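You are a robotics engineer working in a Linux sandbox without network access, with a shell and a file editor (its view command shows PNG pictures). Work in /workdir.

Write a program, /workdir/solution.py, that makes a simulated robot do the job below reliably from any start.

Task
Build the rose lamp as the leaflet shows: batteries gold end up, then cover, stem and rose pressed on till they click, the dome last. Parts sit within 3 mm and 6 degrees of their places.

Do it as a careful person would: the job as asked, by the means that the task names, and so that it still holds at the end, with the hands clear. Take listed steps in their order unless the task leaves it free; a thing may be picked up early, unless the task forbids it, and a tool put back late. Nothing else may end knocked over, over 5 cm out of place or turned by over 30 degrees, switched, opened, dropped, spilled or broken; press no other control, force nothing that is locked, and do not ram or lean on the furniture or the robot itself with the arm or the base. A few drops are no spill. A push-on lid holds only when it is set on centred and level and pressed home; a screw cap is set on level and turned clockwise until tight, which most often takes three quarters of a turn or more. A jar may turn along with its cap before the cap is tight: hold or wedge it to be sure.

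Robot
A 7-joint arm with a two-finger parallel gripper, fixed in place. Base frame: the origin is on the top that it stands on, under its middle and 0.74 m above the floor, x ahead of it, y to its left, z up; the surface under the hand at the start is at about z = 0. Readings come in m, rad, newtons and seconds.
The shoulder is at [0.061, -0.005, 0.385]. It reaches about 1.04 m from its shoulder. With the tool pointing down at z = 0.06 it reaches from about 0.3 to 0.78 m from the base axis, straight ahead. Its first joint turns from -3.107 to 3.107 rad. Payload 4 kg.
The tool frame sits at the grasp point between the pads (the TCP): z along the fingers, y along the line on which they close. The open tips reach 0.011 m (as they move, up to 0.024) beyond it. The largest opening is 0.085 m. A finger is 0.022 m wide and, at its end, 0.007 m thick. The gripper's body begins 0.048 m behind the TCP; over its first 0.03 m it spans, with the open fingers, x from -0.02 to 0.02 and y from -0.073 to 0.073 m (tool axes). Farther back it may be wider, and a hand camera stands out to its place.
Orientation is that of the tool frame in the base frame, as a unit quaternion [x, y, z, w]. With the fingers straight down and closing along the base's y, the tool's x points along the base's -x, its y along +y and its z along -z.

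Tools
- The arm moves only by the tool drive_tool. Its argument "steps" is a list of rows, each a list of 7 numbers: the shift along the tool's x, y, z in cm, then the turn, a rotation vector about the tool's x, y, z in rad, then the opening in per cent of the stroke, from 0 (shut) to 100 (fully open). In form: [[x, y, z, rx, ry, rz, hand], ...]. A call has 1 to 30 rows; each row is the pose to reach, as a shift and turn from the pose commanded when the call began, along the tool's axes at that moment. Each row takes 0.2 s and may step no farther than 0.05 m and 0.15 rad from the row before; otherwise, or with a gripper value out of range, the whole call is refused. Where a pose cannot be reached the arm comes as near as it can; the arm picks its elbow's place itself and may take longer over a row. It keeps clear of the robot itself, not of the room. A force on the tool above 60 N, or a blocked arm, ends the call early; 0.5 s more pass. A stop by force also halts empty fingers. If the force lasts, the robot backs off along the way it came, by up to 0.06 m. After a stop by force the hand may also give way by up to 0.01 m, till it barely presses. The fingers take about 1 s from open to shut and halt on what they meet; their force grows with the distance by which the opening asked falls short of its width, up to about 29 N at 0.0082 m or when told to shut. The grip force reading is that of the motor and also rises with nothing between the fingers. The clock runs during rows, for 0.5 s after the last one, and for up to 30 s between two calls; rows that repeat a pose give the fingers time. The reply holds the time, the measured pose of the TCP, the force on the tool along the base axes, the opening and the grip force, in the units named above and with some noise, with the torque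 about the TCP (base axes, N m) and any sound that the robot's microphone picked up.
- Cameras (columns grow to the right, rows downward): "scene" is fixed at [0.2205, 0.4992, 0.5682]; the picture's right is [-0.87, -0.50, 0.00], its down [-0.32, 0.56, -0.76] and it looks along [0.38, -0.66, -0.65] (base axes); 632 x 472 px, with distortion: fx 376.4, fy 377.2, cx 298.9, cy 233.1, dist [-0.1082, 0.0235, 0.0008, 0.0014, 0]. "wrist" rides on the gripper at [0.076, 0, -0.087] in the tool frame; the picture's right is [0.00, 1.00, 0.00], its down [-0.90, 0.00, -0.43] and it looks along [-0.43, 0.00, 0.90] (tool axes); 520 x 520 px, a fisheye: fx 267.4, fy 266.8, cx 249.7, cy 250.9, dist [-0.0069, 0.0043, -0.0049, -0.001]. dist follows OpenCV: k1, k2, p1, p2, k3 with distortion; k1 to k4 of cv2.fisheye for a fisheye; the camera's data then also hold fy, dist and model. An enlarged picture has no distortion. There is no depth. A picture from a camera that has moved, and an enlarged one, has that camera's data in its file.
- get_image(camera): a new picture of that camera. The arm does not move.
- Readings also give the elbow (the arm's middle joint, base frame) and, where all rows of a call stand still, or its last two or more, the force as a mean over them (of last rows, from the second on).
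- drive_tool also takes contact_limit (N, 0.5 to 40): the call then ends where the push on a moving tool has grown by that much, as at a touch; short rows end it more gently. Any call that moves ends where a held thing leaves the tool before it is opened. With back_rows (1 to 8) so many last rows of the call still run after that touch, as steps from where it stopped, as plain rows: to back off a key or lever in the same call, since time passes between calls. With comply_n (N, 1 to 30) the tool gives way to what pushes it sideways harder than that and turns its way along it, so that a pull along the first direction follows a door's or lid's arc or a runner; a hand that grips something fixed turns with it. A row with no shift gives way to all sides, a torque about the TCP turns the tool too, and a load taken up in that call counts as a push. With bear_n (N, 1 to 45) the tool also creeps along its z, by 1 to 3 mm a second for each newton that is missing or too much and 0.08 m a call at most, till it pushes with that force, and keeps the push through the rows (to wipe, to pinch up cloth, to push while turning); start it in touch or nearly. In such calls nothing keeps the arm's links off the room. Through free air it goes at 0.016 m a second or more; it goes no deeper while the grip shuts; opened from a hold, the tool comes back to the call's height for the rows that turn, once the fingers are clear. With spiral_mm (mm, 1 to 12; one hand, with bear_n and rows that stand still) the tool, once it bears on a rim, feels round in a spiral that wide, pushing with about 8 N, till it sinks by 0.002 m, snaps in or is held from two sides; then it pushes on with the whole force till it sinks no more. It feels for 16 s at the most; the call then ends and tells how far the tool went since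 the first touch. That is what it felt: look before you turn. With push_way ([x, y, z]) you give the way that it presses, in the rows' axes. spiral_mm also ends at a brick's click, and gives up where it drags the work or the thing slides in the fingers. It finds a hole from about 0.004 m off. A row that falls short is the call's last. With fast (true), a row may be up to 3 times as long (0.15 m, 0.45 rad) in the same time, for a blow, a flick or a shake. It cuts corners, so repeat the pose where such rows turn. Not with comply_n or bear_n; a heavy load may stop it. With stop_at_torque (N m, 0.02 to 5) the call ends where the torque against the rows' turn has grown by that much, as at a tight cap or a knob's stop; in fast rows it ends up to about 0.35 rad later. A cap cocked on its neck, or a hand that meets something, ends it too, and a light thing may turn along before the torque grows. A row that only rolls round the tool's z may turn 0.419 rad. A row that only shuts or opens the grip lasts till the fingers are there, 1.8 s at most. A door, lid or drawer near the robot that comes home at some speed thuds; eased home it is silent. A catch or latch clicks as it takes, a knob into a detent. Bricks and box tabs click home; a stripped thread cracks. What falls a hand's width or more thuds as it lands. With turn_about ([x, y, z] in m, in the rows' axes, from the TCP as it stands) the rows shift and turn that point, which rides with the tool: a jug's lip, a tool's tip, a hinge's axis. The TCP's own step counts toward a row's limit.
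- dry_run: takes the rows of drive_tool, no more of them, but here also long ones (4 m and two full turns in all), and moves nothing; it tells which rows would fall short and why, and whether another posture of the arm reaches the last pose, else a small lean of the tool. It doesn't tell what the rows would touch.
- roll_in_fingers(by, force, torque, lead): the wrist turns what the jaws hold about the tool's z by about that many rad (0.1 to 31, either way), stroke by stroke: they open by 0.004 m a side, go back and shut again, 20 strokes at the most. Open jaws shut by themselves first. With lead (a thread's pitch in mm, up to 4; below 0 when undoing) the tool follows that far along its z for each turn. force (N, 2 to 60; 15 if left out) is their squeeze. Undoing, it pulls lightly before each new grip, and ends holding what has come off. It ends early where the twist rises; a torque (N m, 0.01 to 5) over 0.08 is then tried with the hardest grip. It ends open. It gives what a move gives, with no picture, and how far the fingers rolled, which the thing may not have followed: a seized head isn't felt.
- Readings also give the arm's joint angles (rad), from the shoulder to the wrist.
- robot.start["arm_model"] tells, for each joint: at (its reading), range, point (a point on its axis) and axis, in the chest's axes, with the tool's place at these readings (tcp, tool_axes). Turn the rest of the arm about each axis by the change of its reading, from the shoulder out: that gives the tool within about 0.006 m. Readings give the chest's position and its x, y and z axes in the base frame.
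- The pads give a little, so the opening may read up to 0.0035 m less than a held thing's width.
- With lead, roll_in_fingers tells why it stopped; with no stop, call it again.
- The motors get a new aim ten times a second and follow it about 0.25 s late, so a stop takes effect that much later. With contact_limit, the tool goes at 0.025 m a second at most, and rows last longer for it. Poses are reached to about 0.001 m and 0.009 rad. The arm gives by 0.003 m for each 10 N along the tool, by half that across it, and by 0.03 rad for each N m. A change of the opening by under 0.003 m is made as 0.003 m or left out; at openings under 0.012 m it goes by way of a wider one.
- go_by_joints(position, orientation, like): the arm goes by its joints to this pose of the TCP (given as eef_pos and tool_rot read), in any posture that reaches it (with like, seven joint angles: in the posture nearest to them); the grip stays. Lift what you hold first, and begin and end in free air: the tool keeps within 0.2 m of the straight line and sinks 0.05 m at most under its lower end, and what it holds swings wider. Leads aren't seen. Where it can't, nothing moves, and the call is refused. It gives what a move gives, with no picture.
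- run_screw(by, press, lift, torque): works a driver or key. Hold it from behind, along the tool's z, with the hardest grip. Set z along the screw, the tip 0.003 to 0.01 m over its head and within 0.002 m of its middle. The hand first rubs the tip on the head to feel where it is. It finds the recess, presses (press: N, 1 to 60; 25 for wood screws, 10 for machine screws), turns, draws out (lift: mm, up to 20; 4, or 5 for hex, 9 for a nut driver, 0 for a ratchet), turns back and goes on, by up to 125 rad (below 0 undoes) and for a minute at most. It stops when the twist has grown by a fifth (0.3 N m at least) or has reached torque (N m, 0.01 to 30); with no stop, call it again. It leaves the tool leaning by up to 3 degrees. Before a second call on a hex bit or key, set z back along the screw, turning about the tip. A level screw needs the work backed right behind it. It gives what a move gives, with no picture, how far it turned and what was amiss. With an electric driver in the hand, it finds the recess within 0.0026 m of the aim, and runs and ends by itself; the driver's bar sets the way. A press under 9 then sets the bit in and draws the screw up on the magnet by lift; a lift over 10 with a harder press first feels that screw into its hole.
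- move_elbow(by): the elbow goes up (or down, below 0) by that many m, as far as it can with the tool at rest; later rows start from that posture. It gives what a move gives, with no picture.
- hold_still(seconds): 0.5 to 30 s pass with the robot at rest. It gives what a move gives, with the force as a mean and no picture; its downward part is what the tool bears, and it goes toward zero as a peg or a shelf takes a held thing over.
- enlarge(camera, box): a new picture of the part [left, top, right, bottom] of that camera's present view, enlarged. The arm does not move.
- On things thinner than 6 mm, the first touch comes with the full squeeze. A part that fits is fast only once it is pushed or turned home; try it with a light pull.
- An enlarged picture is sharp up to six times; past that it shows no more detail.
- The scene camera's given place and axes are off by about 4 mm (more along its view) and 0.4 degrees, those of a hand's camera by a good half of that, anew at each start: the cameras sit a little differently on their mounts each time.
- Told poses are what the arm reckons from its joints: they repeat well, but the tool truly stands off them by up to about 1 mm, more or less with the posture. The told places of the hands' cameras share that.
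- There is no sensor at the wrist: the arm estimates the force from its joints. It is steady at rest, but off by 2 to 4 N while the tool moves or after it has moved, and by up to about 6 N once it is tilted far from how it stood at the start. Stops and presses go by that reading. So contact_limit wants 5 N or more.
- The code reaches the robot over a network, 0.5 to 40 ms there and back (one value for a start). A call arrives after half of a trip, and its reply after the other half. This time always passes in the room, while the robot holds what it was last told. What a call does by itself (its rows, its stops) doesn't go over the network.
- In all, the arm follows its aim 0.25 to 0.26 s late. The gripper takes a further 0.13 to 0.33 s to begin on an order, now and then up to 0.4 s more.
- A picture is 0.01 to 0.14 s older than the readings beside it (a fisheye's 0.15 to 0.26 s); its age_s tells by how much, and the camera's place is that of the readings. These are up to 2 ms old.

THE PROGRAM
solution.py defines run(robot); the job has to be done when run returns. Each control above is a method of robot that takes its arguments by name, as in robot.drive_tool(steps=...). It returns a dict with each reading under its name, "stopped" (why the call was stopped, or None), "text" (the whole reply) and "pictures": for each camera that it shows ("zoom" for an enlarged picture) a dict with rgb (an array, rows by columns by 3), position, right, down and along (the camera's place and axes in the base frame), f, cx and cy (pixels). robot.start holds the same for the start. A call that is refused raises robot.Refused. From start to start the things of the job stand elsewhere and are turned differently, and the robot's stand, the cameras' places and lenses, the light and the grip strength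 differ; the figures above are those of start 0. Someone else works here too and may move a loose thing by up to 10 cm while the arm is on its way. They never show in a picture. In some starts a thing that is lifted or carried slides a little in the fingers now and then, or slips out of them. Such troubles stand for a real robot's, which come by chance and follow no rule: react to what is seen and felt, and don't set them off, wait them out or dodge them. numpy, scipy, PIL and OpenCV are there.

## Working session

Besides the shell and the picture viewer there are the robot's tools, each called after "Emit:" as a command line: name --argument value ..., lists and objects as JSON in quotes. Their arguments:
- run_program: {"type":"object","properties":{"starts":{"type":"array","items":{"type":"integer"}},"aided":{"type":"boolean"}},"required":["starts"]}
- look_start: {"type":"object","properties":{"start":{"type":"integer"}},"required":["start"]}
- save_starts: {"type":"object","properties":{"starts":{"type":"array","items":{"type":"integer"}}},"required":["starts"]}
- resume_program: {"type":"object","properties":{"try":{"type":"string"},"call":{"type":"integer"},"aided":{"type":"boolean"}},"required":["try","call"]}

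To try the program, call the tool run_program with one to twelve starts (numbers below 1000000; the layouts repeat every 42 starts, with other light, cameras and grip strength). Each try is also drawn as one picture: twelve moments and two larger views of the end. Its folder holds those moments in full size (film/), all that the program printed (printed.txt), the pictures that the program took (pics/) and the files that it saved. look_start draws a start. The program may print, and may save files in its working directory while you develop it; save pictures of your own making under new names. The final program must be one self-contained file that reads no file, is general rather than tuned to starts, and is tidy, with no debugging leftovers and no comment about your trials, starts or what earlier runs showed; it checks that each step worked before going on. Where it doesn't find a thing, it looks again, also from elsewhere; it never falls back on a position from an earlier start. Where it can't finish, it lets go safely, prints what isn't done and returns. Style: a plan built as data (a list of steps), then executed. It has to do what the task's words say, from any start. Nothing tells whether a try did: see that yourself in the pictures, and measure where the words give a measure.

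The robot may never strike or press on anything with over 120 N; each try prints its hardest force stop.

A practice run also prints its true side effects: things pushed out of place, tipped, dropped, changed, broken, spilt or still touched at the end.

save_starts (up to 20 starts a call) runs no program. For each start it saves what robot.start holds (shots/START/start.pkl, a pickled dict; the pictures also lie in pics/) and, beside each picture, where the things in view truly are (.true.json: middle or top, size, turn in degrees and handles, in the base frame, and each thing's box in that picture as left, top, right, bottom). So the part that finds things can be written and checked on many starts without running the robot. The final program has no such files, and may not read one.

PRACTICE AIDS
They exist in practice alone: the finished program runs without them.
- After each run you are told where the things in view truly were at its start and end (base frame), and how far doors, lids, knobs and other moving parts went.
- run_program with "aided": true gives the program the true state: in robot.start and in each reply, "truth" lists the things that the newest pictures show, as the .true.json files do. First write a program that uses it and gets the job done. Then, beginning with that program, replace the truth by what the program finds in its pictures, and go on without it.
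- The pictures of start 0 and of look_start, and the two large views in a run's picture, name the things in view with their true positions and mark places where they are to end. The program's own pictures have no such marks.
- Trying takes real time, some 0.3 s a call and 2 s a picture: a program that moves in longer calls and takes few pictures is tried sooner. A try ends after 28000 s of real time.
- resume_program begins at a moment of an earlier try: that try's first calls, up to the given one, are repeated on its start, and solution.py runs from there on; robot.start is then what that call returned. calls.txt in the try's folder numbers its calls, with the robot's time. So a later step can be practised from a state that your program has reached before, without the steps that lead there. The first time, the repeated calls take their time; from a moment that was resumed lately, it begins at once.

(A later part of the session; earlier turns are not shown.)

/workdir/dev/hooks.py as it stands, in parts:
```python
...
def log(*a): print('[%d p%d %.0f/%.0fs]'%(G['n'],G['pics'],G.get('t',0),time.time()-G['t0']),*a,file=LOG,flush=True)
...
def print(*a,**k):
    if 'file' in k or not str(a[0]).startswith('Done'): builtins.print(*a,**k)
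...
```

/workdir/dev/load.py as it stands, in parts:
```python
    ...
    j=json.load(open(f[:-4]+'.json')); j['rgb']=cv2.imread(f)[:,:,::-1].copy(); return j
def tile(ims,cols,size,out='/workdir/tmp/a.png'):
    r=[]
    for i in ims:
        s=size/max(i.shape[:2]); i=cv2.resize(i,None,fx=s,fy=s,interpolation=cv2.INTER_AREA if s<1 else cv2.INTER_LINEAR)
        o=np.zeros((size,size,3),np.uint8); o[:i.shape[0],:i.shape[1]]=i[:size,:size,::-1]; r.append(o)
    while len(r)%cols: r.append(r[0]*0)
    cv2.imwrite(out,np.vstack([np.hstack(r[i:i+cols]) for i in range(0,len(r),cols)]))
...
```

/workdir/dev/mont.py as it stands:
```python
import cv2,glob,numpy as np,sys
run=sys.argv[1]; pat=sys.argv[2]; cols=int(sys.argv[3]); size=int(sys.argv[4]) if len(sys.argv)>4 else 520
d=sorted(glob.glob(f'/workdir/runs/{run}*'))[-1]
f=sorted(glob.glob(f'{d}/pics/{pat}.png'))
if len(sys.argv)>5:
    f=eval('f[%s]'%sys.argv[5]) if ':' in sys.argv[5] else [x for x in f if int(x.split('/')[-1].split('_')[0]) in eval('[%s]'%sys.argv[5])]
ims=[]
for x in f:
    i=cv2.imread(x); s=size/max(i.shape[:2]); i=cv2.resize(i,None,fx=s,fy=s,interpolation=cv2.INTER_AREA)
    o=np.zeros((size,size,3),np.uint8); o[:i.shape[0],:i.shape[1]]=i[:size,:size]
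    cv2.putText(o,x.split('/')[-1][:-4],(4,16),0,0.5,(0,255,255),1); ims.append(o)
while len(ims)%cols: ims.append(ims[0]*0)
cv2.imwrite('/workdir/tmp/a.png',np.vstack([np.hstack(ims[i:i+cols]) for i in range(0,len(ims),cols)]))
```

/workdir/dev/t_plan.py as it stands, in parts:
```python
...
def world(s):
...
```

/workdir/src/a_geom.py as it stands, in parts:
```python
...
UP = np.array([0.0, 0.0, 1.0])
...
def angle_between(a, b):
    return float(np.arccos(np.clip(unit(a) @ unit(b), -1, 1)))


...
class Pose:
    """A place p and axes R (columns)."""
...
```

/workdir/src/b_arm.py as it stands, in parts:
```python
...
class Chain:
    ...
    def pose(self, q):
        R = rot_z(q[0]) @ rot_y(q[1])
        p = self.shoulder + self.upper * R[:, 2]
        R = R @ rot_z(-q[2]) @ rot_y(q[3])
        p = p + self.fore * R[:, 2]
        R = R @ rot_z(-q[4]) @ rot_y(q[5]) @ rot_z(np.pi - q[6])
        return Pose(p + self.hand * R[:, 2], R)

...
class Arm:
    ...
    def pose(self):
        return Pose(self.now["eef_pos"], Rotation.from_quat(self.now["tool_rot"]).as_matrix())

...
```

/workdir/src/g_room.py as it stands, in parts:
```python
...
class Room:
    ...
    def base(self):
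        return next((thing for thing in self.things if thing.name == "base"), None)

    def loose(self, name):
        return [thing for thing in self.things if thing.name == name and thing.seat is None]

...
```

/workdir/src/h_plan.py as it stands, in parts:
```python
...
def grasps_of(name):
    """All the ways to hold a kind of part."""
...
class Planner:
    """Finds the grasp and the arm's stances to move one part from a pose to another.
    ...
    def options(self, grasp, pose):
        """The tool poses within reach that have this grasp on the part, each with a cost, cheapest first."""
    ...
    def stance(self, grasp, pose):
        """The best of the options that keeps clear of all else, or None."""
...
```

```bash
cd /workdir && cut -c1-210 runs/012_start8/log.txt
```

```text
[3 p0 11/4s]       move_elbow {'by': 0.3} p [550.4 102.5 290. ] F [-0.4, -0.5, 0.0] op 15.9 None  [0.044, 0.572, -0.26, 1.484, 0.159, 1.105, 1.066] 
[11 p3 18/14s] fixtures [575. 265.   0.] 45.0 [ -99.  -169.7    0. ]
[19 p5 29/19s]       move_elbow {'by': 0.3} p [607.2  92.4 220.1] F [-0.5, -0.3, 0.0] op 15.9 None  [0.288, 0.75, 0.223, 1.377, -0.18, 1.033, -1.466] 
[31 p8 60/45s]       move_elbow {'by': 0.3} p [356.1 185.5  90.5] F [-0.4, -0.7, 1.7] op 15.9 None  [0.403, 0.869, -0.234, 1.826, 0.23, 0.829, 0.581] 
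[36 p9 66/48s]       move_elbow {'by': 0.3} p [334.7 170.9 209.7] F [0.9, 0.4, 0.9] op 15.9 None  [0.147, 0.41, -0.52, 2.18, 0.344, 0.625, 1.648] 
[42 p11 73/58s]   measure base True floor 0.0 share 0.85 err[-0.4 -0.4  1.2] tilt 0/0 yaw 4/4.0 [-0.  -0.9 -0.4  0.1  1.9  1.3]
[42 p11 73/58s]   found 7 [('base', [335, 173, 21]), ('cover', [614, 163, 36]), ('rose', [572, 466, 20]), ('leaf', [639, 287, 42]), ('leaf', [597, 244, 42]), ('battery', [409, 430, 25]), ('battery', [446, 350, 
[44 p11 85/61s]       move_elbow {'by': 0.3} p [ 307.4 -278.6  300.1] F [-0.9, 0.3, -1.3] op 15.9 None  [0.253, 0.147, 1.244, 2.255, -0.367, 0.52, -1.187] 
[49 p12 91/64s]       move_elbow {'by': 0.3} p [419.5 -79.2 220.2] F [1.4, 0.5, 1.1] op 15.9 None  [0.096, 0.421, 0.421, 2.053, -0.26, 0.716, -1.326] 
[61 p16 104/77s]   found 12 [('battery', [599, 412, 25])] missing ['dome']
[63 p16 113/80s]       move_elbow {'by': 0.3} p [ 304.8 -277.7  301.3] F [0.9, 0.1, 0.3] op 15.9 None  [-0.056, 0.084, 0.86, 2.255, -0.169, 0.492, -1.403] 
[79 p21 147/114s]   found 16 [] missing ['dome']
[79 p21 147/114s] STEP stand battery 1 in its well, gold end up
[88 p24 159/122s]   board 3 share 0.87 moved [ 0.8 -0.1 -0. ] rot [-0. -0. -0.]
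[96 p26 168/129s]       move_elbow {'by': 0.3} p [607.5  91.8 220.3] F [0.4, 0.2, -0.1] op 15.9 None  [0.34, 0.759, 0.319, 1.375, -0.253, 1.047, -1.408] 
[103 p28 174/134s]   found 7 [] missing ['dome']
[105 p28 183/139s]       move_elbow {'by': 0.3} p [418.4 -80.3 218.7] F [-0.4, -0.4, 0.0] op 15.9 None  [0.101, 0.429, 0.436, 2.051, -0.274, 0.723, -1.312] 
[117 p32 196/150s]   found 11 [] missing ['dome']
[119 p32 203/152s]       move_elbow {'by': 0.3} p [ 307.  -278.5  301.5] F [0.1, 0.0, 0.0] op 15.9 None  [-0.035, 0.087, 0.888, 2.253, -0.197, 0.489, -1.372] 
[135 p37 236/183s]   found 16 [] missing ['dome']
[141 p38 249/188s]       move_elbow {'by': 0.3} p [445.8 350.5 103.9] F [-0.7, 0.1, 1.0] op 15.9 None  [0.665, 0.876, -0.113, 1.58, 0.133, 0.693, 0.7] 
[144 p39 251/191s]   measure battery True floor 0.018 share 0.44 err[ 0.1 -1.1  3.2] tilt 0/0 yaw 0/88.0 
[144 p39 251/191s]   pick battery w14 c0.1 lean 20 roll -0 ease 0.93 op 30 to [333.4 190.1   7.2]
[152 p40 268/198s]   picked: last look share 0.53 moved [ 0.8  0.1 -0.2] rot [ 0. -0. -0.] op 14.1 g 30.7
[152 p40 268/198s]   insert c0.2 lean 20 roll 0 ease 0.59 op 30
[155 p41 270/200s]    hold share 0.45 moved [ 0.7 -0.2  0.6] rot [ 0.  0. -0.] err[ 0.2 -0.1  2.2] tilt 0/0 yaw 39/127.0
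[155 p41 270/201s]    base share 0.82 moved [-0.2  0.1  0. ] rot [-0.  0.  0.] err[-0.6 -0.3  1.2] tilt 0/0 yaw 4/4.0
[158 p42 274/203s]    hold share 0.43 moved [ 0.3 -0.4  0.1] rot [ 0.1 -0.  -0. ] err[0.3 0.5 1.9] tilt 0/0 yaw 39/127.0
[158 p42 274/203s]    base share 0.83 moved [ 0.1  0.1 -0.3] rot [-0.  0.  0.] err[-0.6 -0.2  0.9] tilt 0/0 yaw 4/4.0
[163 p42 280/206s]       drive_tool {'contact_limit': 9} p [338.  192.1 106.2] F [0.9, -0.3, 1.1] op 14.1 stopped in row 8: the force on the tool changed by as much as was asked; the commanded pose now lies on 
[164 p42 294/213s]       drive_tool {'bear_n': 7, 'spiral_mm': 4} p [339.1 191.9  70.8] F [1.3, -0.2, 2.1] op 14.1 stopped in row 10: it sank and bears again, or is held from two sides; the commanded pose is no
[164 p42 294/213s]   inserted False left [ 2.3 -0.  -0.3] F [1.3, -0.2, 2.1]
[171 p43 304/218s]       move_elbow {'by': 0.3} p [355.  195.5  97.4] F [0.6, -0.4, 0.4] op 15.9 None  [0.822, 0.859, 0.363, 1.831, -0.33, 0.871, -1.681] 
[174 p44 306/220s]   seated True share 0.62 moved [-0.1 -0.2  0.4] rot [-0.7 -0.9  0. ] err[ 0.4 -0.7  1.2] tilt 0/0 yaw 4/131.0
[174 p44 306/220s] STEP stand battery 2 in its well, gold end up
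[176 p44 312/222s]       move_elbow {'by': 0.3} p [577.3 264.6 218.3] F [-1.1, -0.8, 1.2] op 15.9 None  [0.607, 0.815, 0.269, 1.257, -0.218, 1.103, -1.848] 
[185 p47 319/228s]   board 3 share 0.88 moved [ 0.1 -0.4 -0. ] rot [-0.  -0.   0.1]
[198 p51 334/241s]   found 7 [] missing ['dome']
[200 p51 343/247s]       move_elbow {'by': 0.3} p [420.9 -80.7 222.9] F [0.4, -1.7, 0.8] op 15.9 None  [0.033, 0.414, 0.337, 2.039, -0.199, 0.723, -1.386] 
[212 p55 356/258s]   found 11 [] missing ['dome']
[214 p55 363/260s]       move_elbow {'by': 0.3} p [ 308.  -277.6  301.3] F [-2.3, -1.0, -0.5] op 15.9 None  [-0.148, 0.08, 0.761, 2.255, -0.171, 0.478, -1.408] 
[229 p60 396/292s]   found 16 [] missing ['dome']
[235 p61 409/298s]       move_elbow {'by': 0.3} p [409.1 430.5 100.2] F [0.5, -0.3, 0.7] op 15.9 None  [0.853, 0.929, -0.061, 1.456, 0.072, 0.754, 0.744] 
[238 p62 411/300s]   measure battery True floor 0.0 share 0.51 err[-0.2 -1.3  0.3] tilt 0/0 yaw 0/-96.0 
[238 p62 411/301s]   pick battery w14 c0.2 lean 20 roll 0 ease 0.91 op 30 to [320.1 163.1   7. ]
[249 p63 430/307s]   picked: last look share 0.44 moved [-1.   0.8  0.3] rot [-0. -0.  0.] op 14.1 g 31.3
[249 p63 430/307s]   insert c0.3 lean 20 roll 0 ease 0.51 op 30
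[252 p64 434/310s]    hold share 0.75 moved [ 0.1 -0.2 -0.2] rot [ 0.   0.4 -0. ] err[-1.2 -1.   0.6] tilt 1/0 yaw 37/-59.0
[252 p64 434/310s]    base share 0.85 moved [-0.6 -0.5  0.5] rot [-0. -0. -0.] err[-0.9 -0.6  1.5] tilt 0/0 yaw 4/4.0
[255 p65 437/313s]    hold share 0.59 moved [ 0.5 -0.2  0.1] rot [ 0.   0.6 -0. ] err[-1.9 -1.1 -0.3] tilt 1/0 yaw 37/-59.0
[255 p65 437/313s]    base share 0.83 moved [-0.   0.  -0.4] rot [-0. -0. -0.] err[-0.9 -0.6  1.1] tilt 0/0 yaw 4/4.0
[261 p65 450/319s]   inserted False left [-0.4 -0.1 -0.5] F [-2.3, -0.9, 3.4]
[268 p66 462/323s]       move_elbow {'by': 0.3} p [355.6 185.2 120.4] F [1.0, -0.5, 0.4] op 15.6 None  [0.784, 0.799, 0.342, 1.843, -0.284, 0.904, -1.714] 
[271 p67 464/326s]   seated True share 0.50 moved [ 0.2 -0.3 -0.5] rot [ 0.1 -1.   0. ] err[-0.2 -0.1  1.3] tilt 0/0 yaw 4/-58.0
[271 p67 464/326s] STEP stand battery 3 in its well, gold end up
[273 p67 469/327s]       move_elbow {'by': 0.3} p [575.7 265.9 221.5] F [-1.0, -0.3, -0.4] op 15.6 None  [0.592, 0.801, 0.227, 1.265, -0.18, 1.091, -1.873] 
[282 p70 476/334s]   board 3 share 0.88 moved [-0.   0.3 -0. ] rot [-0. -0. -0.]
[294 p74 488/343s]   found 7 [] missing ['dome']
[306 p78 508/357s]   found 11 [] missing ['dome']
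[308 p78 514/359s]       move_elbow {'by': 0.3} p [ 307.  -278.   301.4] F [-0.1, -0.2, -0.5] op 15.6 None  [-0.166, 0.08, 0.731, 2.248, -0.134, 0.487, -1.449] 
[324 p83 547/389s]   found 16 [] missing ['dome']
[330 p84 560/395s]       move_elbow {'by': 0.3} p [572.9 466.6  95.3] F [-0.3, 0.1, 1.2] op 15.6 None  [0.665, 1.274, -0.265, 0.661, 0.271, 1.232, 0.7] 
[333 p85 561/399s]   measure rose True floor 0.0 share 0.26 err[-1.3 -0.6  0.3] tilt 0/0 yaw 0/-168.0 
[339 p87 570/406s]   measure battery True floor 0.0 share 0.51 err[-0.2 -2.   0.6] tilt 0/0 yaw 0/151.0 
[339 p87 570/407s]   pick battery w14 c0.2 lean 20 roll -0 ease 0.71 op 30 to [350.1 165.    7.1]
[351 p88 593/415s]   picked: last look share 0.72 moved [ 0.6 -0.1 -0.6] rot [-0. -0. -0.] op 14.1 g 31.0
[351 p88 593/415s]   insert c0.5 lean 20 roll 0 ease 0.42 op 30
[355 p89 600/422s]    hold share 0.67 moved [-0.6 -0.2 -0.7] rot [ 0.1  0.5 -0. ] err[-1.4 -0.   1. ] tilt 1/1 yaw -176/-25.0
[355 p89 600/422s]    base share 0.78 moved [-0.2 -0.4  0.3] rot [-0.   0.   0.1] err[-0.9 -0.7  1.4] tilt 0/0 yaw 4/4.0
[358 p90 604/425s]    hold share 0.72 moved [ 0.6 -0.4  0.1] rot [ 0.1  0.2 -0. ] err[-0.8 -0.5  0.9] tilt 0/0 yaw -177/-26.0
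[358 p90 604/426s]    base share 0.75 moved [ 0.5  0.2 -0.3] rot [-0.  0. -0.] err[-0.4 -0.5  1.1] tilt 0/0 yaw 4/4.0
[364 p90 617/431s]   inserted False left [ 0.2 -0.1  0.1] F [0.4, -0.5, 2.5]
[371 p91 629/436s]       move_elbow {'by': 0.3} p [372.  186.4 120.4] F [1.6, -0.2, -0.3] op 15.9 None  [0.38, 0.822, -0.237, 1.772, 0.197, 0.927, 1.822] 
[374 p92 630/439s]   seated True share 0.57 moved [-0.  -0.3 -0.1] rot [ 0.5  0.  -0. ] err[-0.5  0.1  1.1] tilt 0/0 yaw 4/-25.0
[374 p92 630/439s] STEP press the cover on
[383 p95 641/448s]   board 3 share 0.94 moved [ 0.5 -1.2 -0. ] rot [-0.   0.  -0.1]
[395 p99 653/461s]   found 7 [('dome', [402, -35, 72])] missing []
[401 p100 665/467s]       move_elbow {'by': 0.3} p [597.  244.1 142.6] F [-1.3, -1.5, -1.3] op 15.9 None  [0.532, 0.929, 0.22, 1.286, -0.225, 0.949, -1.037] 
[404 p101 667/470s]   measure leaf True floor 0.018 share 0.77 err[-0.5 -1.8 -0.1] tilt 0/0 yaw 46/-135.0 
[409 p102 676/474s]       move_elbow {'by': 0.3} p [614.3 162.4 111.6] F [0.0, -0.8, -1.2] op 15.9 None  [0.141, 0.972, -0.271, 1.34, 0.297, 0.866, 0.998] 
[412 p103 677/478s]   measure cover True floor 0.018 share 0.38 err[-0.4 -1.3 -0.2] tilt 0/0 yaw -0/-135.0 
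[412 p103 677/478s]   pick cover w60 c0.2 lean 20 roll 0 ease 0.86 op 76 to [334.8 172.8  34.9]
[421 p104 694/484s] TROUBLE the fingers did not shut on the cover
[431 p106 708/491s]       move_elbow {'by': 0.3} p [517.1 415.8 207. ] F [0.1, -0.5, -0.8] op 15.9 None  [0.567, 0.733, -0.274, 1.569, 0.365, 0.529, 1.311] 
[437 p108 714/498s]   board 4 share 0.87 moved [-0.1  0.  -0. ] rot [ 0.  -0.  -0.1]
[443 p109 727/504s]       move_elbow {'by': 0.3} p [615.9 164.7 112.4] F [0.9, -1.6, 0.8] op 15.9 None  [0.412, 0.96, 0.243, 1.339, -0.262, 0.876, -0.609] 
[446 p110 729/506s]   measure cover True floor 0.018 share 0.02 err[  6.5 -28.2  -0.2] tilt 0/0 yaw -0/-130.0 
[446 p110 729/506s]   pick cover w60 c0.2 lean 20 roll -0 ease 0.84 op 76 to [334.8 172.8  34.9]
[450 p111 735/509s] TROUBLE the cover is no longer where it was
[463 p114 753/519s]       move_elbow {'by': 0.3} p [402.3 -34.8 219.8] F [-1.1, 0.4, 0.9] op 16.5 None  [0.136, 0.37, 0.309, 2.126, -0.176, 0.667, -1.407] 
[466 p115 755/522s]   board 4 share 0.90 moved [-0.5  1.2 -0. ] rot [-0.  -0.   0.1]
[472 p116 769/528s]       move_elbow {'by': 0.3} p [638.8 287.1 142.1] F [0.1, -1.7, 0.3] op 16.5 None  [0.405, 1.059, -0.136, 0.984, 0.138, 1.107, 1.126] 
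[475 p117 770/531s]   measure leaf True floor 0.018 share 0.62 err[-0.1 -1.5 -0.3] tilt 0/0 yaw 46/-135.0 
[480 p118 780/536s]       move_elbow {'by': 0.3} p [624.2 183.1 112.3] F [0.8, 0.3, 0.0] op 16.5 None  [0.382, 0.976, 0.133, 1.283, -0.136, 0.888, -1.11] 
[483 p119 782/539s]   measure cover True floor 0.018 share 0.40 err[-0.8 -0.8 -0.6] tilt 0/0 yaw 0/-130.0 
[483 p119 782/540s]   pick cover w60 c0.2 lean 20 roll -0 ease 0.84 op 76 to [334.8 172.8  34.9]
[492 p120 799/547s]   picked: last look share 0.68 moved [-1.   2.  -1.3] rot [ 0.  0. -0.] op 60.3 g 30.7
[492 p120 799/547s]   insert c0.3 lean 20 roll 0 ease 0.54 op 76
[495 p121 804/551s]    hold share 0.63 moved [ 0.9 -0.5  0.2] rot [ 0.  -0.2 -0. ] err[-2.4 -1.1 -0.6] tilt 0/0 yaw 83/-47.0
[495 p121 804/551s]    base share 0.75 moved [-0.6 -0.4  0.2] rot [-0.   0.   0.1] err[-0.9 -0.6  1.1] tilt 0/0 yaw 4/4.0
[498 p122 808/554s]    hold share 0.64 moved [-0.3 -0.  -0.3] rot [-0.  -0.7 -0. ] err[-2.1 -1.4 -0.9] tilt 1/0 yaw 84/-46.0
[498 p122 808/554s]    base share 0.72 moved [ 0.  -0.1 -0.4] rot [-0.  0.  0.] err[-0.9 -0.7  0.8] tilt 0/0 yaw 4/4.0
[505 p123 815/559s]    hold share 0.56 moved [ 0.1  0.2 -0.2] rot [-0.1  0.2  0. ] err[-1.8 -1.  -0.4] tilt 0/1 yaw 83/-47.0
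[505 p123 815/559s]    base share 0.86 moved [-0.1 -0.1 -0. ] rot [-0.   0.   0.1] err[-1.  -0.9  0.7] tilt 0/0 yaw 4/4.0
[509 p123 822/562s]       drive_tool {'bear_n': 16} p [334.8 172.3  65.6] F [-1.6, -1.1, 16.0] op 60.3 None   
[510 p123 825/563s]       drive_tool {'bear_n': 20} p [335.1 172.5  62.9] F [-2.4, -0.9, 17.6] op 60.3 None snap  
[510 p123 825/563s]   inserted True left [-0.6 -0.1 -2.9] F [-2.4, -0.9, 17.6]
[517 p124 837/569s]       move_elbow {'by': 0.3} p [363.  190.4 131.2] F [1.0, -1.5, 0.7] op 15.6 None  [0.632, 0.773, 0.115, 1.798, -0.093, 0.929, -1.906] 
[520 p125 838/572s]   seated True share 0.43 moved [-0.1 -0.1 -0.4] rot [-0.9  0.3  0. ] err[-0.6 -0.3  0.9] tilt 0/0 yaw 4/-46.0
[520 p125 838/572s] STEP press the stem on
[532 p129 854/583s]   board 4 share 0.84 moved [ 0.3 -0.2 -0. ] rot [-0.  -0.   0.1]
[538 p130 868/589s]       move_elbow {'by': 0.3} p [514.7 262.  104.4] F [-1.9, -0.4, 1.2] op 15.6 None  [0.361, 0.901, -0.265, 1.555, 0.307, 0.733, 0.56] 
[541 p131 869/591s]   measure stem True floor 0.018 share 0.77 err[-0.1 -1.9  0.4] tilt 0/0 yaw 0/-135.0 
[541 p131 869/592s]   pick stem w12 c0.1 lean 20 roll -0 ease 0.92 op 28 to [334.4 172.7  61.4]
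[552 p132 886/598s]   picked: last look share 0.89 moved [0.  0.6 0.5] rot [-0. -0. -0.] op 12.0 g 30.8
[552 p132 886/598s]   insert c0.2 lean 20 roll 0 ease 0.63 op 28
[555 p133 889/602s]    hold share 0.77 moved [ 0.3 -0.4  0.9] rot [-0.1 -0.4  0. ] err[-0.4 -0.9  0.5] tilt 0/0 yaw -33/-168.0
[555 p133 889/602s]    base share 0.84 moved [-0.  -0.2 -0.1] rot [-0.   0.  -0.2] err[-0.6 -0.5  1.3] tilt 0/0 yaw 4/4.0
[558 p134 893/605s]    hold share 0.77 moved [-0.3  0.1  0.1] rot [-0.  -0.2  0. ] err[-0.4 -0.4  0.3] tilt 0/1 yaw -33/-168.0
[558 p134 893/605s]    base share 0.86 moved [ 0.2 -0.2 -0.1] rot [-0.  0. -0.] err[-0.5 -0.7  1.2] tilt 0/0 yaw 4/4.0
[563 p134 900/608s]       drive_tool {'contact_limit': 9} p [339.1 175.6 106.4] F [0.3, -0.9, 0.6] op 12.0 stopped in row 15: the force on the tool changed by as much as was asked; the commanded pose now lies o
[564 p134 903/610s]       drive_tool {'bear_n': 14} p [339.3 175.6 101.4] F [-1.2, -0.4, 13.7] op 12.0 None snap  
[564 p134 903/610s]   inserted True left [-0.3 -0.1 -0.8] F [-1.2, -0.4, 13.7]
[571 p135 914/615s]       move_elbow {'by': 0.3} p [363.7 190.4 146.6] F [2.2, -0.4, 0.1] op 15.6 None  [0.353, 0.771, -0.319, 1.785, 0.248, 0.977, 1.756] 
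[574 p136 916/617s]   seated True share 0.75 moved [ 0.2 -0.1 -0.3] rot [ 0.2 -0.3  0. ] err[-0.2 -0.1  1.7] tilt 0/0 yaw 4/-168.0
[574 p136 916/617s] STEP push leaf 1 into its slot
[576 p136 921/619s]       move_elbow {'by': 0.3} p [576.1 264.7 219.9] F [-0.7, -1.2, 1.2] op 15.6 None  [0.398, 0.81, -0.138, 1.253, 0.106, 1.086, 1.934] 
[588 p140 934/628s]   board 4 share 0.91 moved [ 0.5 -0.7 -0. ] rot [ 0.   0.  -0.1]
[594 p141 948/634s]       move_elbow {'by': 0.3} p [597.5 242.3 142.4] F [0.0, -0.5, 0.4] op 15.6 None  [0.531, 0.927, 0.215, 1.288, -0.213, 0.946, -1.051] 
[597 p142 949/636s]   measure leaf True floor 0.018 share 0.79 err[ 0.5 -1.2 -0.1] tilt 0/0 yaw 46/-135.0 
[597 p142 949/636s]   pick leaf w2 c0.2 lean 20 roll 0 ease 0.79 op 18 to [296.9 170.4  23.7]
[608 p143 964/642s]   picked: last look share 0.85 moved [-1.9  2.2  0. ] rot [ 0.  -0.  -2.5] op 2.1 g 24.8
[608 p143 964/642s]   insert c0.5 lean 20 roll -0 ease 0.38 op 18
[612 p144 973/647s]    hold share 0.78 moved [ 0.4 -0.3  0. ] rot [ 0.1  0.2 -0.1] err[-0.3 -3.2 -0.4] tilt 0/0 yaw -176/4.0
[612 p144 973/647s]    base share 0.92 moved [-0.7 -0.9 -0.1] rot [-0.  -0.   0.1] err[-0.9 -1.   1.6] tilt 0/0 yaw 4/4.0
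[615 p145 976/651s]    hold share 0.49 moved [ 0.1  0.2 -0. ] rot [-0.1  0.1  0. ] err[ 0.  -3.4 -0.2] tilt 0/0 yaw -176/4.0
[615 p145 976/651s]    base share 0.92 moved [ 0.2  0.  -0.2] rot [-0.  -0.   0.2] err[-0.7 -0.9  1.4] tilt 0/0 yaw 4/4.0
[620 p145 983/654s]       drive_tool {'contact_limit': 9} p [296.  174.3 112.3] F [-0.2, -1.9, -1.5] op 2.1 stopped in row 10: the force on the tool changed by as much as was asked; the commanded pose now lies 
[621 p145 994/661s]       drive_tool {'bear_n': 9, 'spiral_mm': 4} p [300.4 176.2 100.2] F [1.8, -1.4, 3.3] op 2.1 stopped in row 10: it sank and bears again, or is held from two sides; the commanded pose is no
[621 p145 994/661s]   inserted False left [ 4.4  1.9 -1.7] F [1.8, -1.4, 3.3]
[628 p146 1006/667s]       move_elbow {'by': 0.3} p [352.2 195.4 162.2] F [0.2, 0.3, 0.3] op 14.7 None  [0.759, 0.705, 0.257, 1.82, -0.175, 0.988, -1.82] 
[631 p147 1008/670s]   seated True share 0.92 moved [-0.8 -1.3 -0.3] rot [-1.6  1.1  0.1] err[-0.6 -1.3  2.2] tilt 0/0 yaw 3/3.0
[631 p147 1008/670s] STEP push leaf 2 into its slot
[642 p150 1024/679s]       move_elbow {'by': 0.3} p [400.4 -34.8 219.4] F [-0.3, 0.1, 0.0] op 14.7 None  [0.159, 0.375, 0.342, 2.122, -0.201, 0.681, -1.386] 
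[645 p151 1025/681s]   board 4 share 0.84 moved [-0.9  0.8 -0. ] rot [-0.  -0.   0.1]
[651 p152 1038/686s]       move_elbow {'by': 0.3} p [639.4 284.5 142.2] F [-0.5, -0.2, -1.1] op 14.7 None  [0.328, 1.079, -0.326, 0.981, 0.326, 1.124, 1.026] 
[654 p153 1040/689s]   measure leaf True floor 0.018 share 0.69 err[-0.1 -1.6 -0.4] tilt 0/0 yaw 46/-135.0 
[654 p153 1040/689s]   pick leaf w2 c0.2 lean 20 roll 0 ease 0.72 op 18 to [374.3 177.1  24.2]
[665 p154 1056/695s]   picked: last look share 0.97 moved [ 1.  -0.5  0. ] rot [-0.  -0.  -0.9] op 2.1 g 24.5
[665 p154 1056/695s]   insert c0.3 lean 20 roll -0 ease 0.53 op 18
[668 p155 1061/698s]    hold share 0.69 moved [-0.1 -0.1  0. ] rot [ 0. -0. -0.] err[-0.5 -2.6  0.4] tilt 0/0 yaw 3/-177.0
[668 p155 1061/698s]    base share 0.94 moved [ 0.4 -0.7 -0.5] rot [-0.  0. -0.] err[-0.2 -0.8  1.7] tilt 0/0 yaw 3/3.0
[671 p156 1065/701s]    hold share 0.47 moved [ 0.1  0.3 -0. ] rot [-0.1  0.1  0. ] err[ 0.3 -2.5 -0.2] tilt 0/0 yaw 3/-177.0
[671 p156 1065/702s]    base share 0.91 moved [ 0.4  0.1 -0.4] rot [-0.   0.   0.1] err[ 0.2 -0.7  1.3] tilt 0/0 yaw 3/3.0
[676 p156 1071/704s]       drive_tool {'contact_limit': 9} p [374.9 182.2 112.4] F [0.8, 0.4, -0.6] op 2.1 stopped in row 9: the force on the tool changed by as much as was asked; the commanded pose now lies on
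[677 p156 1079/709s]       drive_tool {'bear_n': 9, 'spiral_mm': 4} p [374.  178.7 100.4] F [2.6, -0.3, 1.8] op 2.1 stopped in row 10: it sank and bears again, or is held from two sides; the commanded pose is n
[677 p156 1079/709s]   inserted False left [-0.8 -2.7 -1.1] F [2.6, -0.3, 1.8]
[684 p157 1090/714s]       move_elbow {'by': 0.3} p [356.  175.2 170.5] F [0.2, -1.4, 0.7] op 14.7 None  [0.209, 0.531, -0.424, 2.155, 0.41, 0.534, 1.593] 
[687 p158 1092/716s]   seated True share 0.56 moved [ 1.  -0.  -0.5] rot [ 0.2 -0.8  0.4] err[-0.4 -0.4  1.7] tilt 0/0 yaw 3/-177.0
[687 p158 1092/716s] STEP press the rose on
[689 p158 1096/717s]       move_elbow {'by': 0.3} p [575.9 265.4 218.8] F [1.2, -2.3, 0.2] op 14.7 None  [0.323, 0.834, -0.3, 1.243, 0.248, 1.107, 1.834] 
[701 p162 1108/728s]   board 4 share 0.90 moved [ 0.8 -0.9 -0. ] rot [ 0.  0. -0.]
[708 p164 1122/736s]   measure rose True floor 0.0 share 0.23 err[-0.7 -1.2  1.2] tilt 0/0 yaw 0/-168.0 
[708 p164 1122/736s]   pick rose w43 c0.2 lean 20 roll -0 ease 0.69 op 59 to [336.6 174.6  94.7]
[719 p165 1141/743s]   picked: last look share 0.25 moved [-0.   0.5 -0.2] rot [ 0. -0.  0.] op 42.9 g 30.0
[719 p165 1141/743s]   insert c0.2 lean 20 roll 0 ease 0.64 op 59
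[722 p166 1145/747s]    hold share 0.56 moved [ 0.2 -0.3  0.1] rot [ 0.1  0.1 -0. ] err[-0.3 -0.2  1.6] tilt 1/1 yaw 105/-63.0
[722 p166 1145/747s]    base share 0.89 moved [-0.4 -0.   0.1] rot [-0.   0.  -0.1] err[-0.8 -0.4  1.8] tilt 0/0 yaw 3/3.0
[725 p167 1148/751s]    hold share 0.49 moved [ 0.2 -0.1 -0.1] rot [ 0.   0.2 -0. ] err[-0.7 -0.5  1.2] tilt 0/0 yaw 105/-63.0
[725 p167 1148/751s]    base share 0.88 moved [ 0.1 -0.  -0.1] rot [-0.   0.   0.4] err[-0.7 -0.5  1.7] tilt 0/0 yaw 3/3.0
[730 p167 1156/756s]       drive_tool {'contact_limit': 9} p [340.2 176.6 141.4] F [1.0, 0.6, 0.1] op 42.9 stopped in row 14: the force on the tool changed by as much as was asked; the commanded pose now lies o
[731 p167 1158/758s]       drive_tool {'bear_n': 14} p [340.5 176.7 136.1] F [1.1, -2.2, 13.5] op 42.9 None snap  
[731 p167 1158/758s]   inserted True left [ 0.7  0.5 -0.5] F [1.1, -2.2, 13.5]
[738 p168 1174/764s]       move_elbow {'by': 0.3} p [374.5 199.2 190.3] F [-0.3, -1.9, 1.0] op 15.9 None  [0.386, 0.703, -0.272, 1.707, 0.169, 1.108, 1.435] 
[741 p169 1175/766s]   seated True share 0.46 moved [ 0.4 -0.7 -0.1] rot [-1.2  1.7 -0. ] err[-0.4  0.3  1.9] tilt 0/0 yaw 3/-63.0
[741 p169 1175/766s] STEP set the dome over it all
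[750 p172 1185/776s]   board 3 share 0.89 moved [-0.3  0.1 -0. ] rot [ 0. -0.  0.]
[755 p173 1195/782s]       move_elbow {'by': 0.3} p [402.6 -35.2 201.2] F [1.1, -1.3, -1.7] op 15.9 None  [0.312, 0.442, 0.552, 2.152, -0.384, 0.642, -0.791] 
[758 p174 1196/786s]   measure dome True floor 0.0 share 0.45 err[-0.2 -0.3 -0.3] tilt 0/0 yaw -0/-125.0 
[758 p174 1196/786s]   pick dome w20 c0.2 lean 20 roll 0 ease 0.70 op 36 to [336.6 175.3  28.9]
[766 p175 1211/792s]   picked: last look share 0.51 moved [-0.8  0.  -0.2] rot [ 0.  0. -0.] op 20.1 g 30.6
[766 p175 1211/792s]   insert c0.2 lean 20 roll 0 ease 0.67 op 36
[769 p176 1215/795s]    hold share 0.47 moved [-0.7  0.2 -0.1] rot [-0.  -0.3  0. ] err[-0.9 -0.8  0.2] tilt 0/0 yaw 29/-96.0
[769 p176 1215/795s]    base share 0.81 moved [-0.3 -0.9  0.3] rot [-0.   0.  -0.3] err[-0.7 -0.5  2.2] tilt 0/0 yaw 3/3.0
[772 p177 1219/799s]    hold share 0.49 moved [ 0.3 -0.2 -0.4] rot [ 0. -0. -0.] err[-1.3 -0.6  1.1] tilt 0/0 yaw 29/-96.0
[772 p177 1219/799s]    base share 0.85 moved [ 0.  -0.   0.3] rot [-0.   0.  -0.1] err[-0.7 -0.6  2.5] tilt 0/0 yaw 3/3.0
[780 p178 1234/806s]    hold share 0.53 moved [-0.4 -0.  -0. ] rot [ 0.  -0.3 -0. ] err[-1.  -0.3  0.7] tilt 0/0 yaw 29/-96.0
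[780 p178 1234/806s]    base share 0.95 moved [-0.1  0.2  0.5] rot [ 0.  -0.   0.1] err[-0.8 -0.4  3. ] tilt 0/0 yaw 3/3.0
[783 p178 1240/808s]   inserted False left [-0.1 -0.8 -1.1] F [0.3, -1.1, 0.3]
[790 p179 1250/812s]       move_elbow {'by': 0.3} p [336.4 175.  232.6] F [1.5, -1.3, 1.7] op 15.6 None  [0.962, 0.326, 0.501, 2.162, -0.237, 0.703, -1.735] 
[793 p180 1251/815s]   seated True share 0.58 moved [-0.5 -0.9 -2.2] rot [-0.2  0.   0. ] err[-0.2 -0.3  2.1] tilt 0/0 yaw 3/-96.0
[794 p180 1253/815s] end
```

View /workdir/runs/012_start8/film.png

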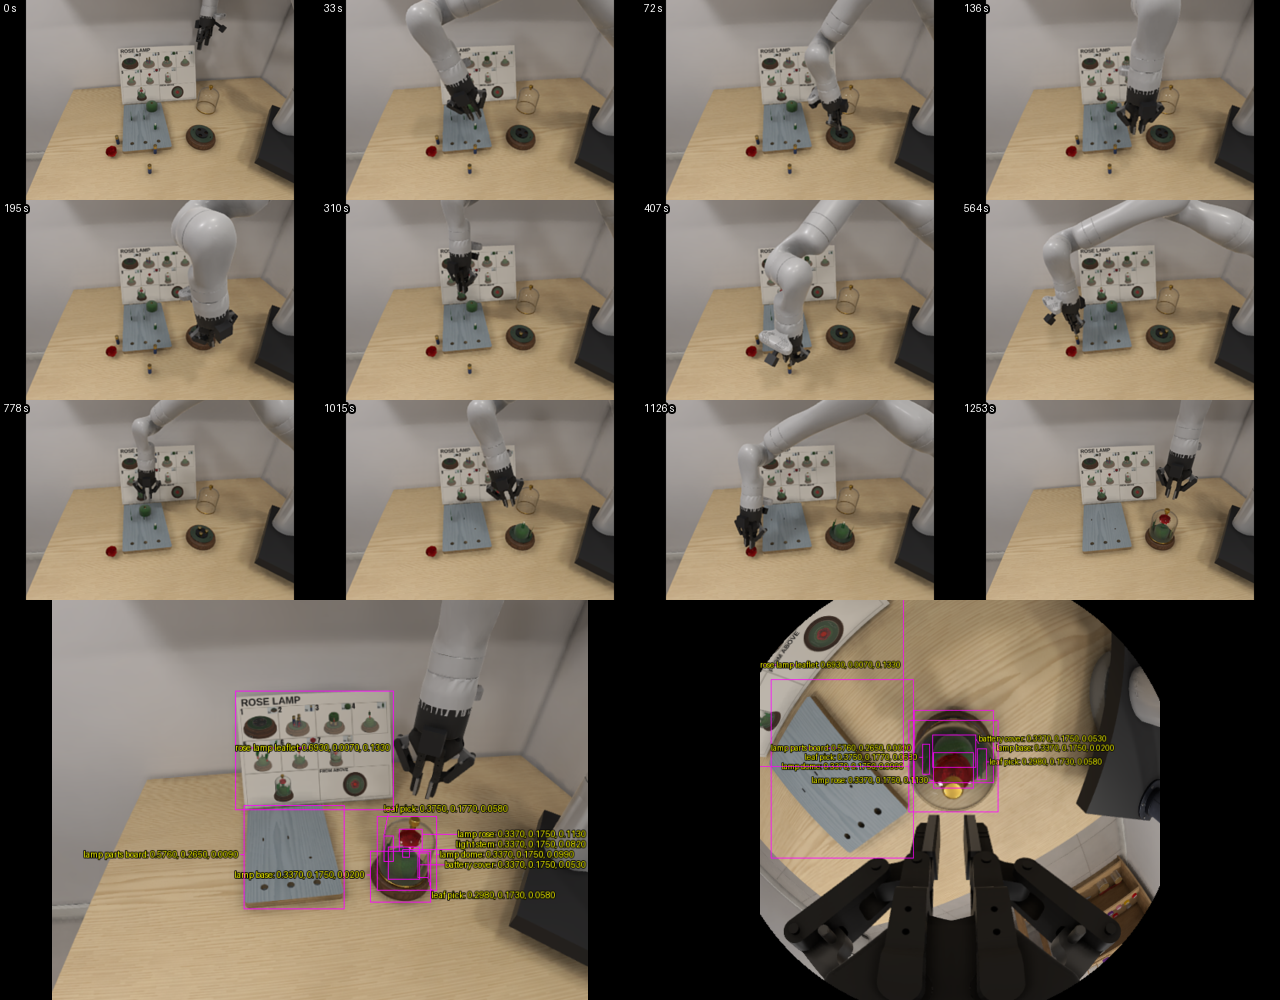

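```bash
cd /workdir && ls runs/012_start8/pics | grep png | sed -n '1,12p;104,114p' | tr '\n' ' '; sed -n '684,696p' runs/012_start8/calls.txt | cut -c1-200; python3 dev/mont.py 012_start8 '*' 5 400 '[1,2,3,4,5,104,105,106,110,111]' 2>&1 | tail -1
```

```text
000_scene.png 000_wrist.png 007_wrist.png 010_wrist.png 014_wrist.png 018_wrist.png 021_wrist.png 027_wrist.png 031_wrist.png 036_zoom.png 042_zoom.png 048_zoom.png 448_zoom.png 453_zoom.png 457_zoom.png 468_wrist.png 471_wrist.png 476_wrist.png 479_wrist.png 483_zoom.png 488_zoom.png 492_zoom.png 498_wrist.png 684 1089.8 s move_elbow
685 1090.8 s drive_tool
686 1091.5 s drive_tool
687 1091.5 s enlarge
688 1094.9 s drive_tool
689 1095.9 s move_elbow
690 1096.8 s drive_tool
691 1097.5 s drive_tool
692 1097.5 s get_image
693 1099.7 s drive_tool
694 1100.4 s drive_tool
695 1100.4 s get_image
696 1102.7 s drive_tool
ValueError: need at least one array to concatenate
```

```bash
cd /workdir/dev && python3 - <<'EOF'
from t_plan import *
r=world(8); th=r.loose('dome')[0]; pl=Planner(r,th); seat=r.base.pose@Pose(0.027*UP)
for g_ in grasps_of('dome'):
    a=np.degrees(angle_between(g_.tool.axis,-UP))
    if a<35: 
        s1,s2=pl.stance(g_,th.pose),pl.stance(g_,seat)
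        print('%.0f'%a,'%.2f'%g_.cost,len(pl.options(g_,th.pose)),s1 and s1.cost,s2 and s2.cost)
EOF
```

```text
30 0.18 14 0.629215802200985 0.6276766006188794
20 0.18 16 0.3699578045903573 0.4054831836755634
10 0.18 16 0.33053769548771134 0.35329859456104507
0 0.18 23 0.5796180600624172 0.5205763292853182
10 0.18 19 0.20945250987325986 0.27368485040562496
20 0.18 19 0.17126098869508574 0.1760897440943079
30 0.18 17 0.3071498290605514 0.31135856484099617
```

```bash
cd /workdir && cat > dev/pics.py <<'EOF'
# usage: pics.py run cols size p1 p2 a-b ...  (p = picture counter of log.txt)
import cv2,glob,numpy as np,sys
d=sorted(glob.glob(f'/workdir/runs/{sys.argv[1]}'))[-1]; cols,size=int(sys.argv[2]),int(sys.argv[3])
f=sorted(glob.glob(f'{d}/pics/*.png'),key=lambda x:int(x.split('/')[-1].split('_')[0]))[1:]
ks=[k for a in sys.argv[4:] for k in range(int(a.split('-')[0]),int(a.split('-')[-1])+1)]
ims=[]
for k in ks:
    i=cv2.imread(f[k]); s=size/max(i.shape[:2]); i=cv2.resize(i,None,fx=s,fy=s,interpolation=cv2.INTER_AREA)
    o=np.zeros((size,size,3),np.uint8); o[:i.shape[0],:i.shape[1]]=i[:size,:size]
    cv2.putText(o,'p%d '%k+f[k].split('/')[-1][:-4],(4,16),0,0.5,(0,255,255),1); ims.append(o)
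while len(ims)%cols: ims.append(ims[0]*0)
cv2.imwrite('/workdir/tmp/a.png',np.vstack([np.hstack(ims[i:i+cols]) for i in range(0,len(ims),cols)]))
EOF
python3 dev/pics.py 012_start8 4 440 1-5 102-105 109-111; ls runs/012_start8/pics/*.png | wc -l
```

```text
182
```

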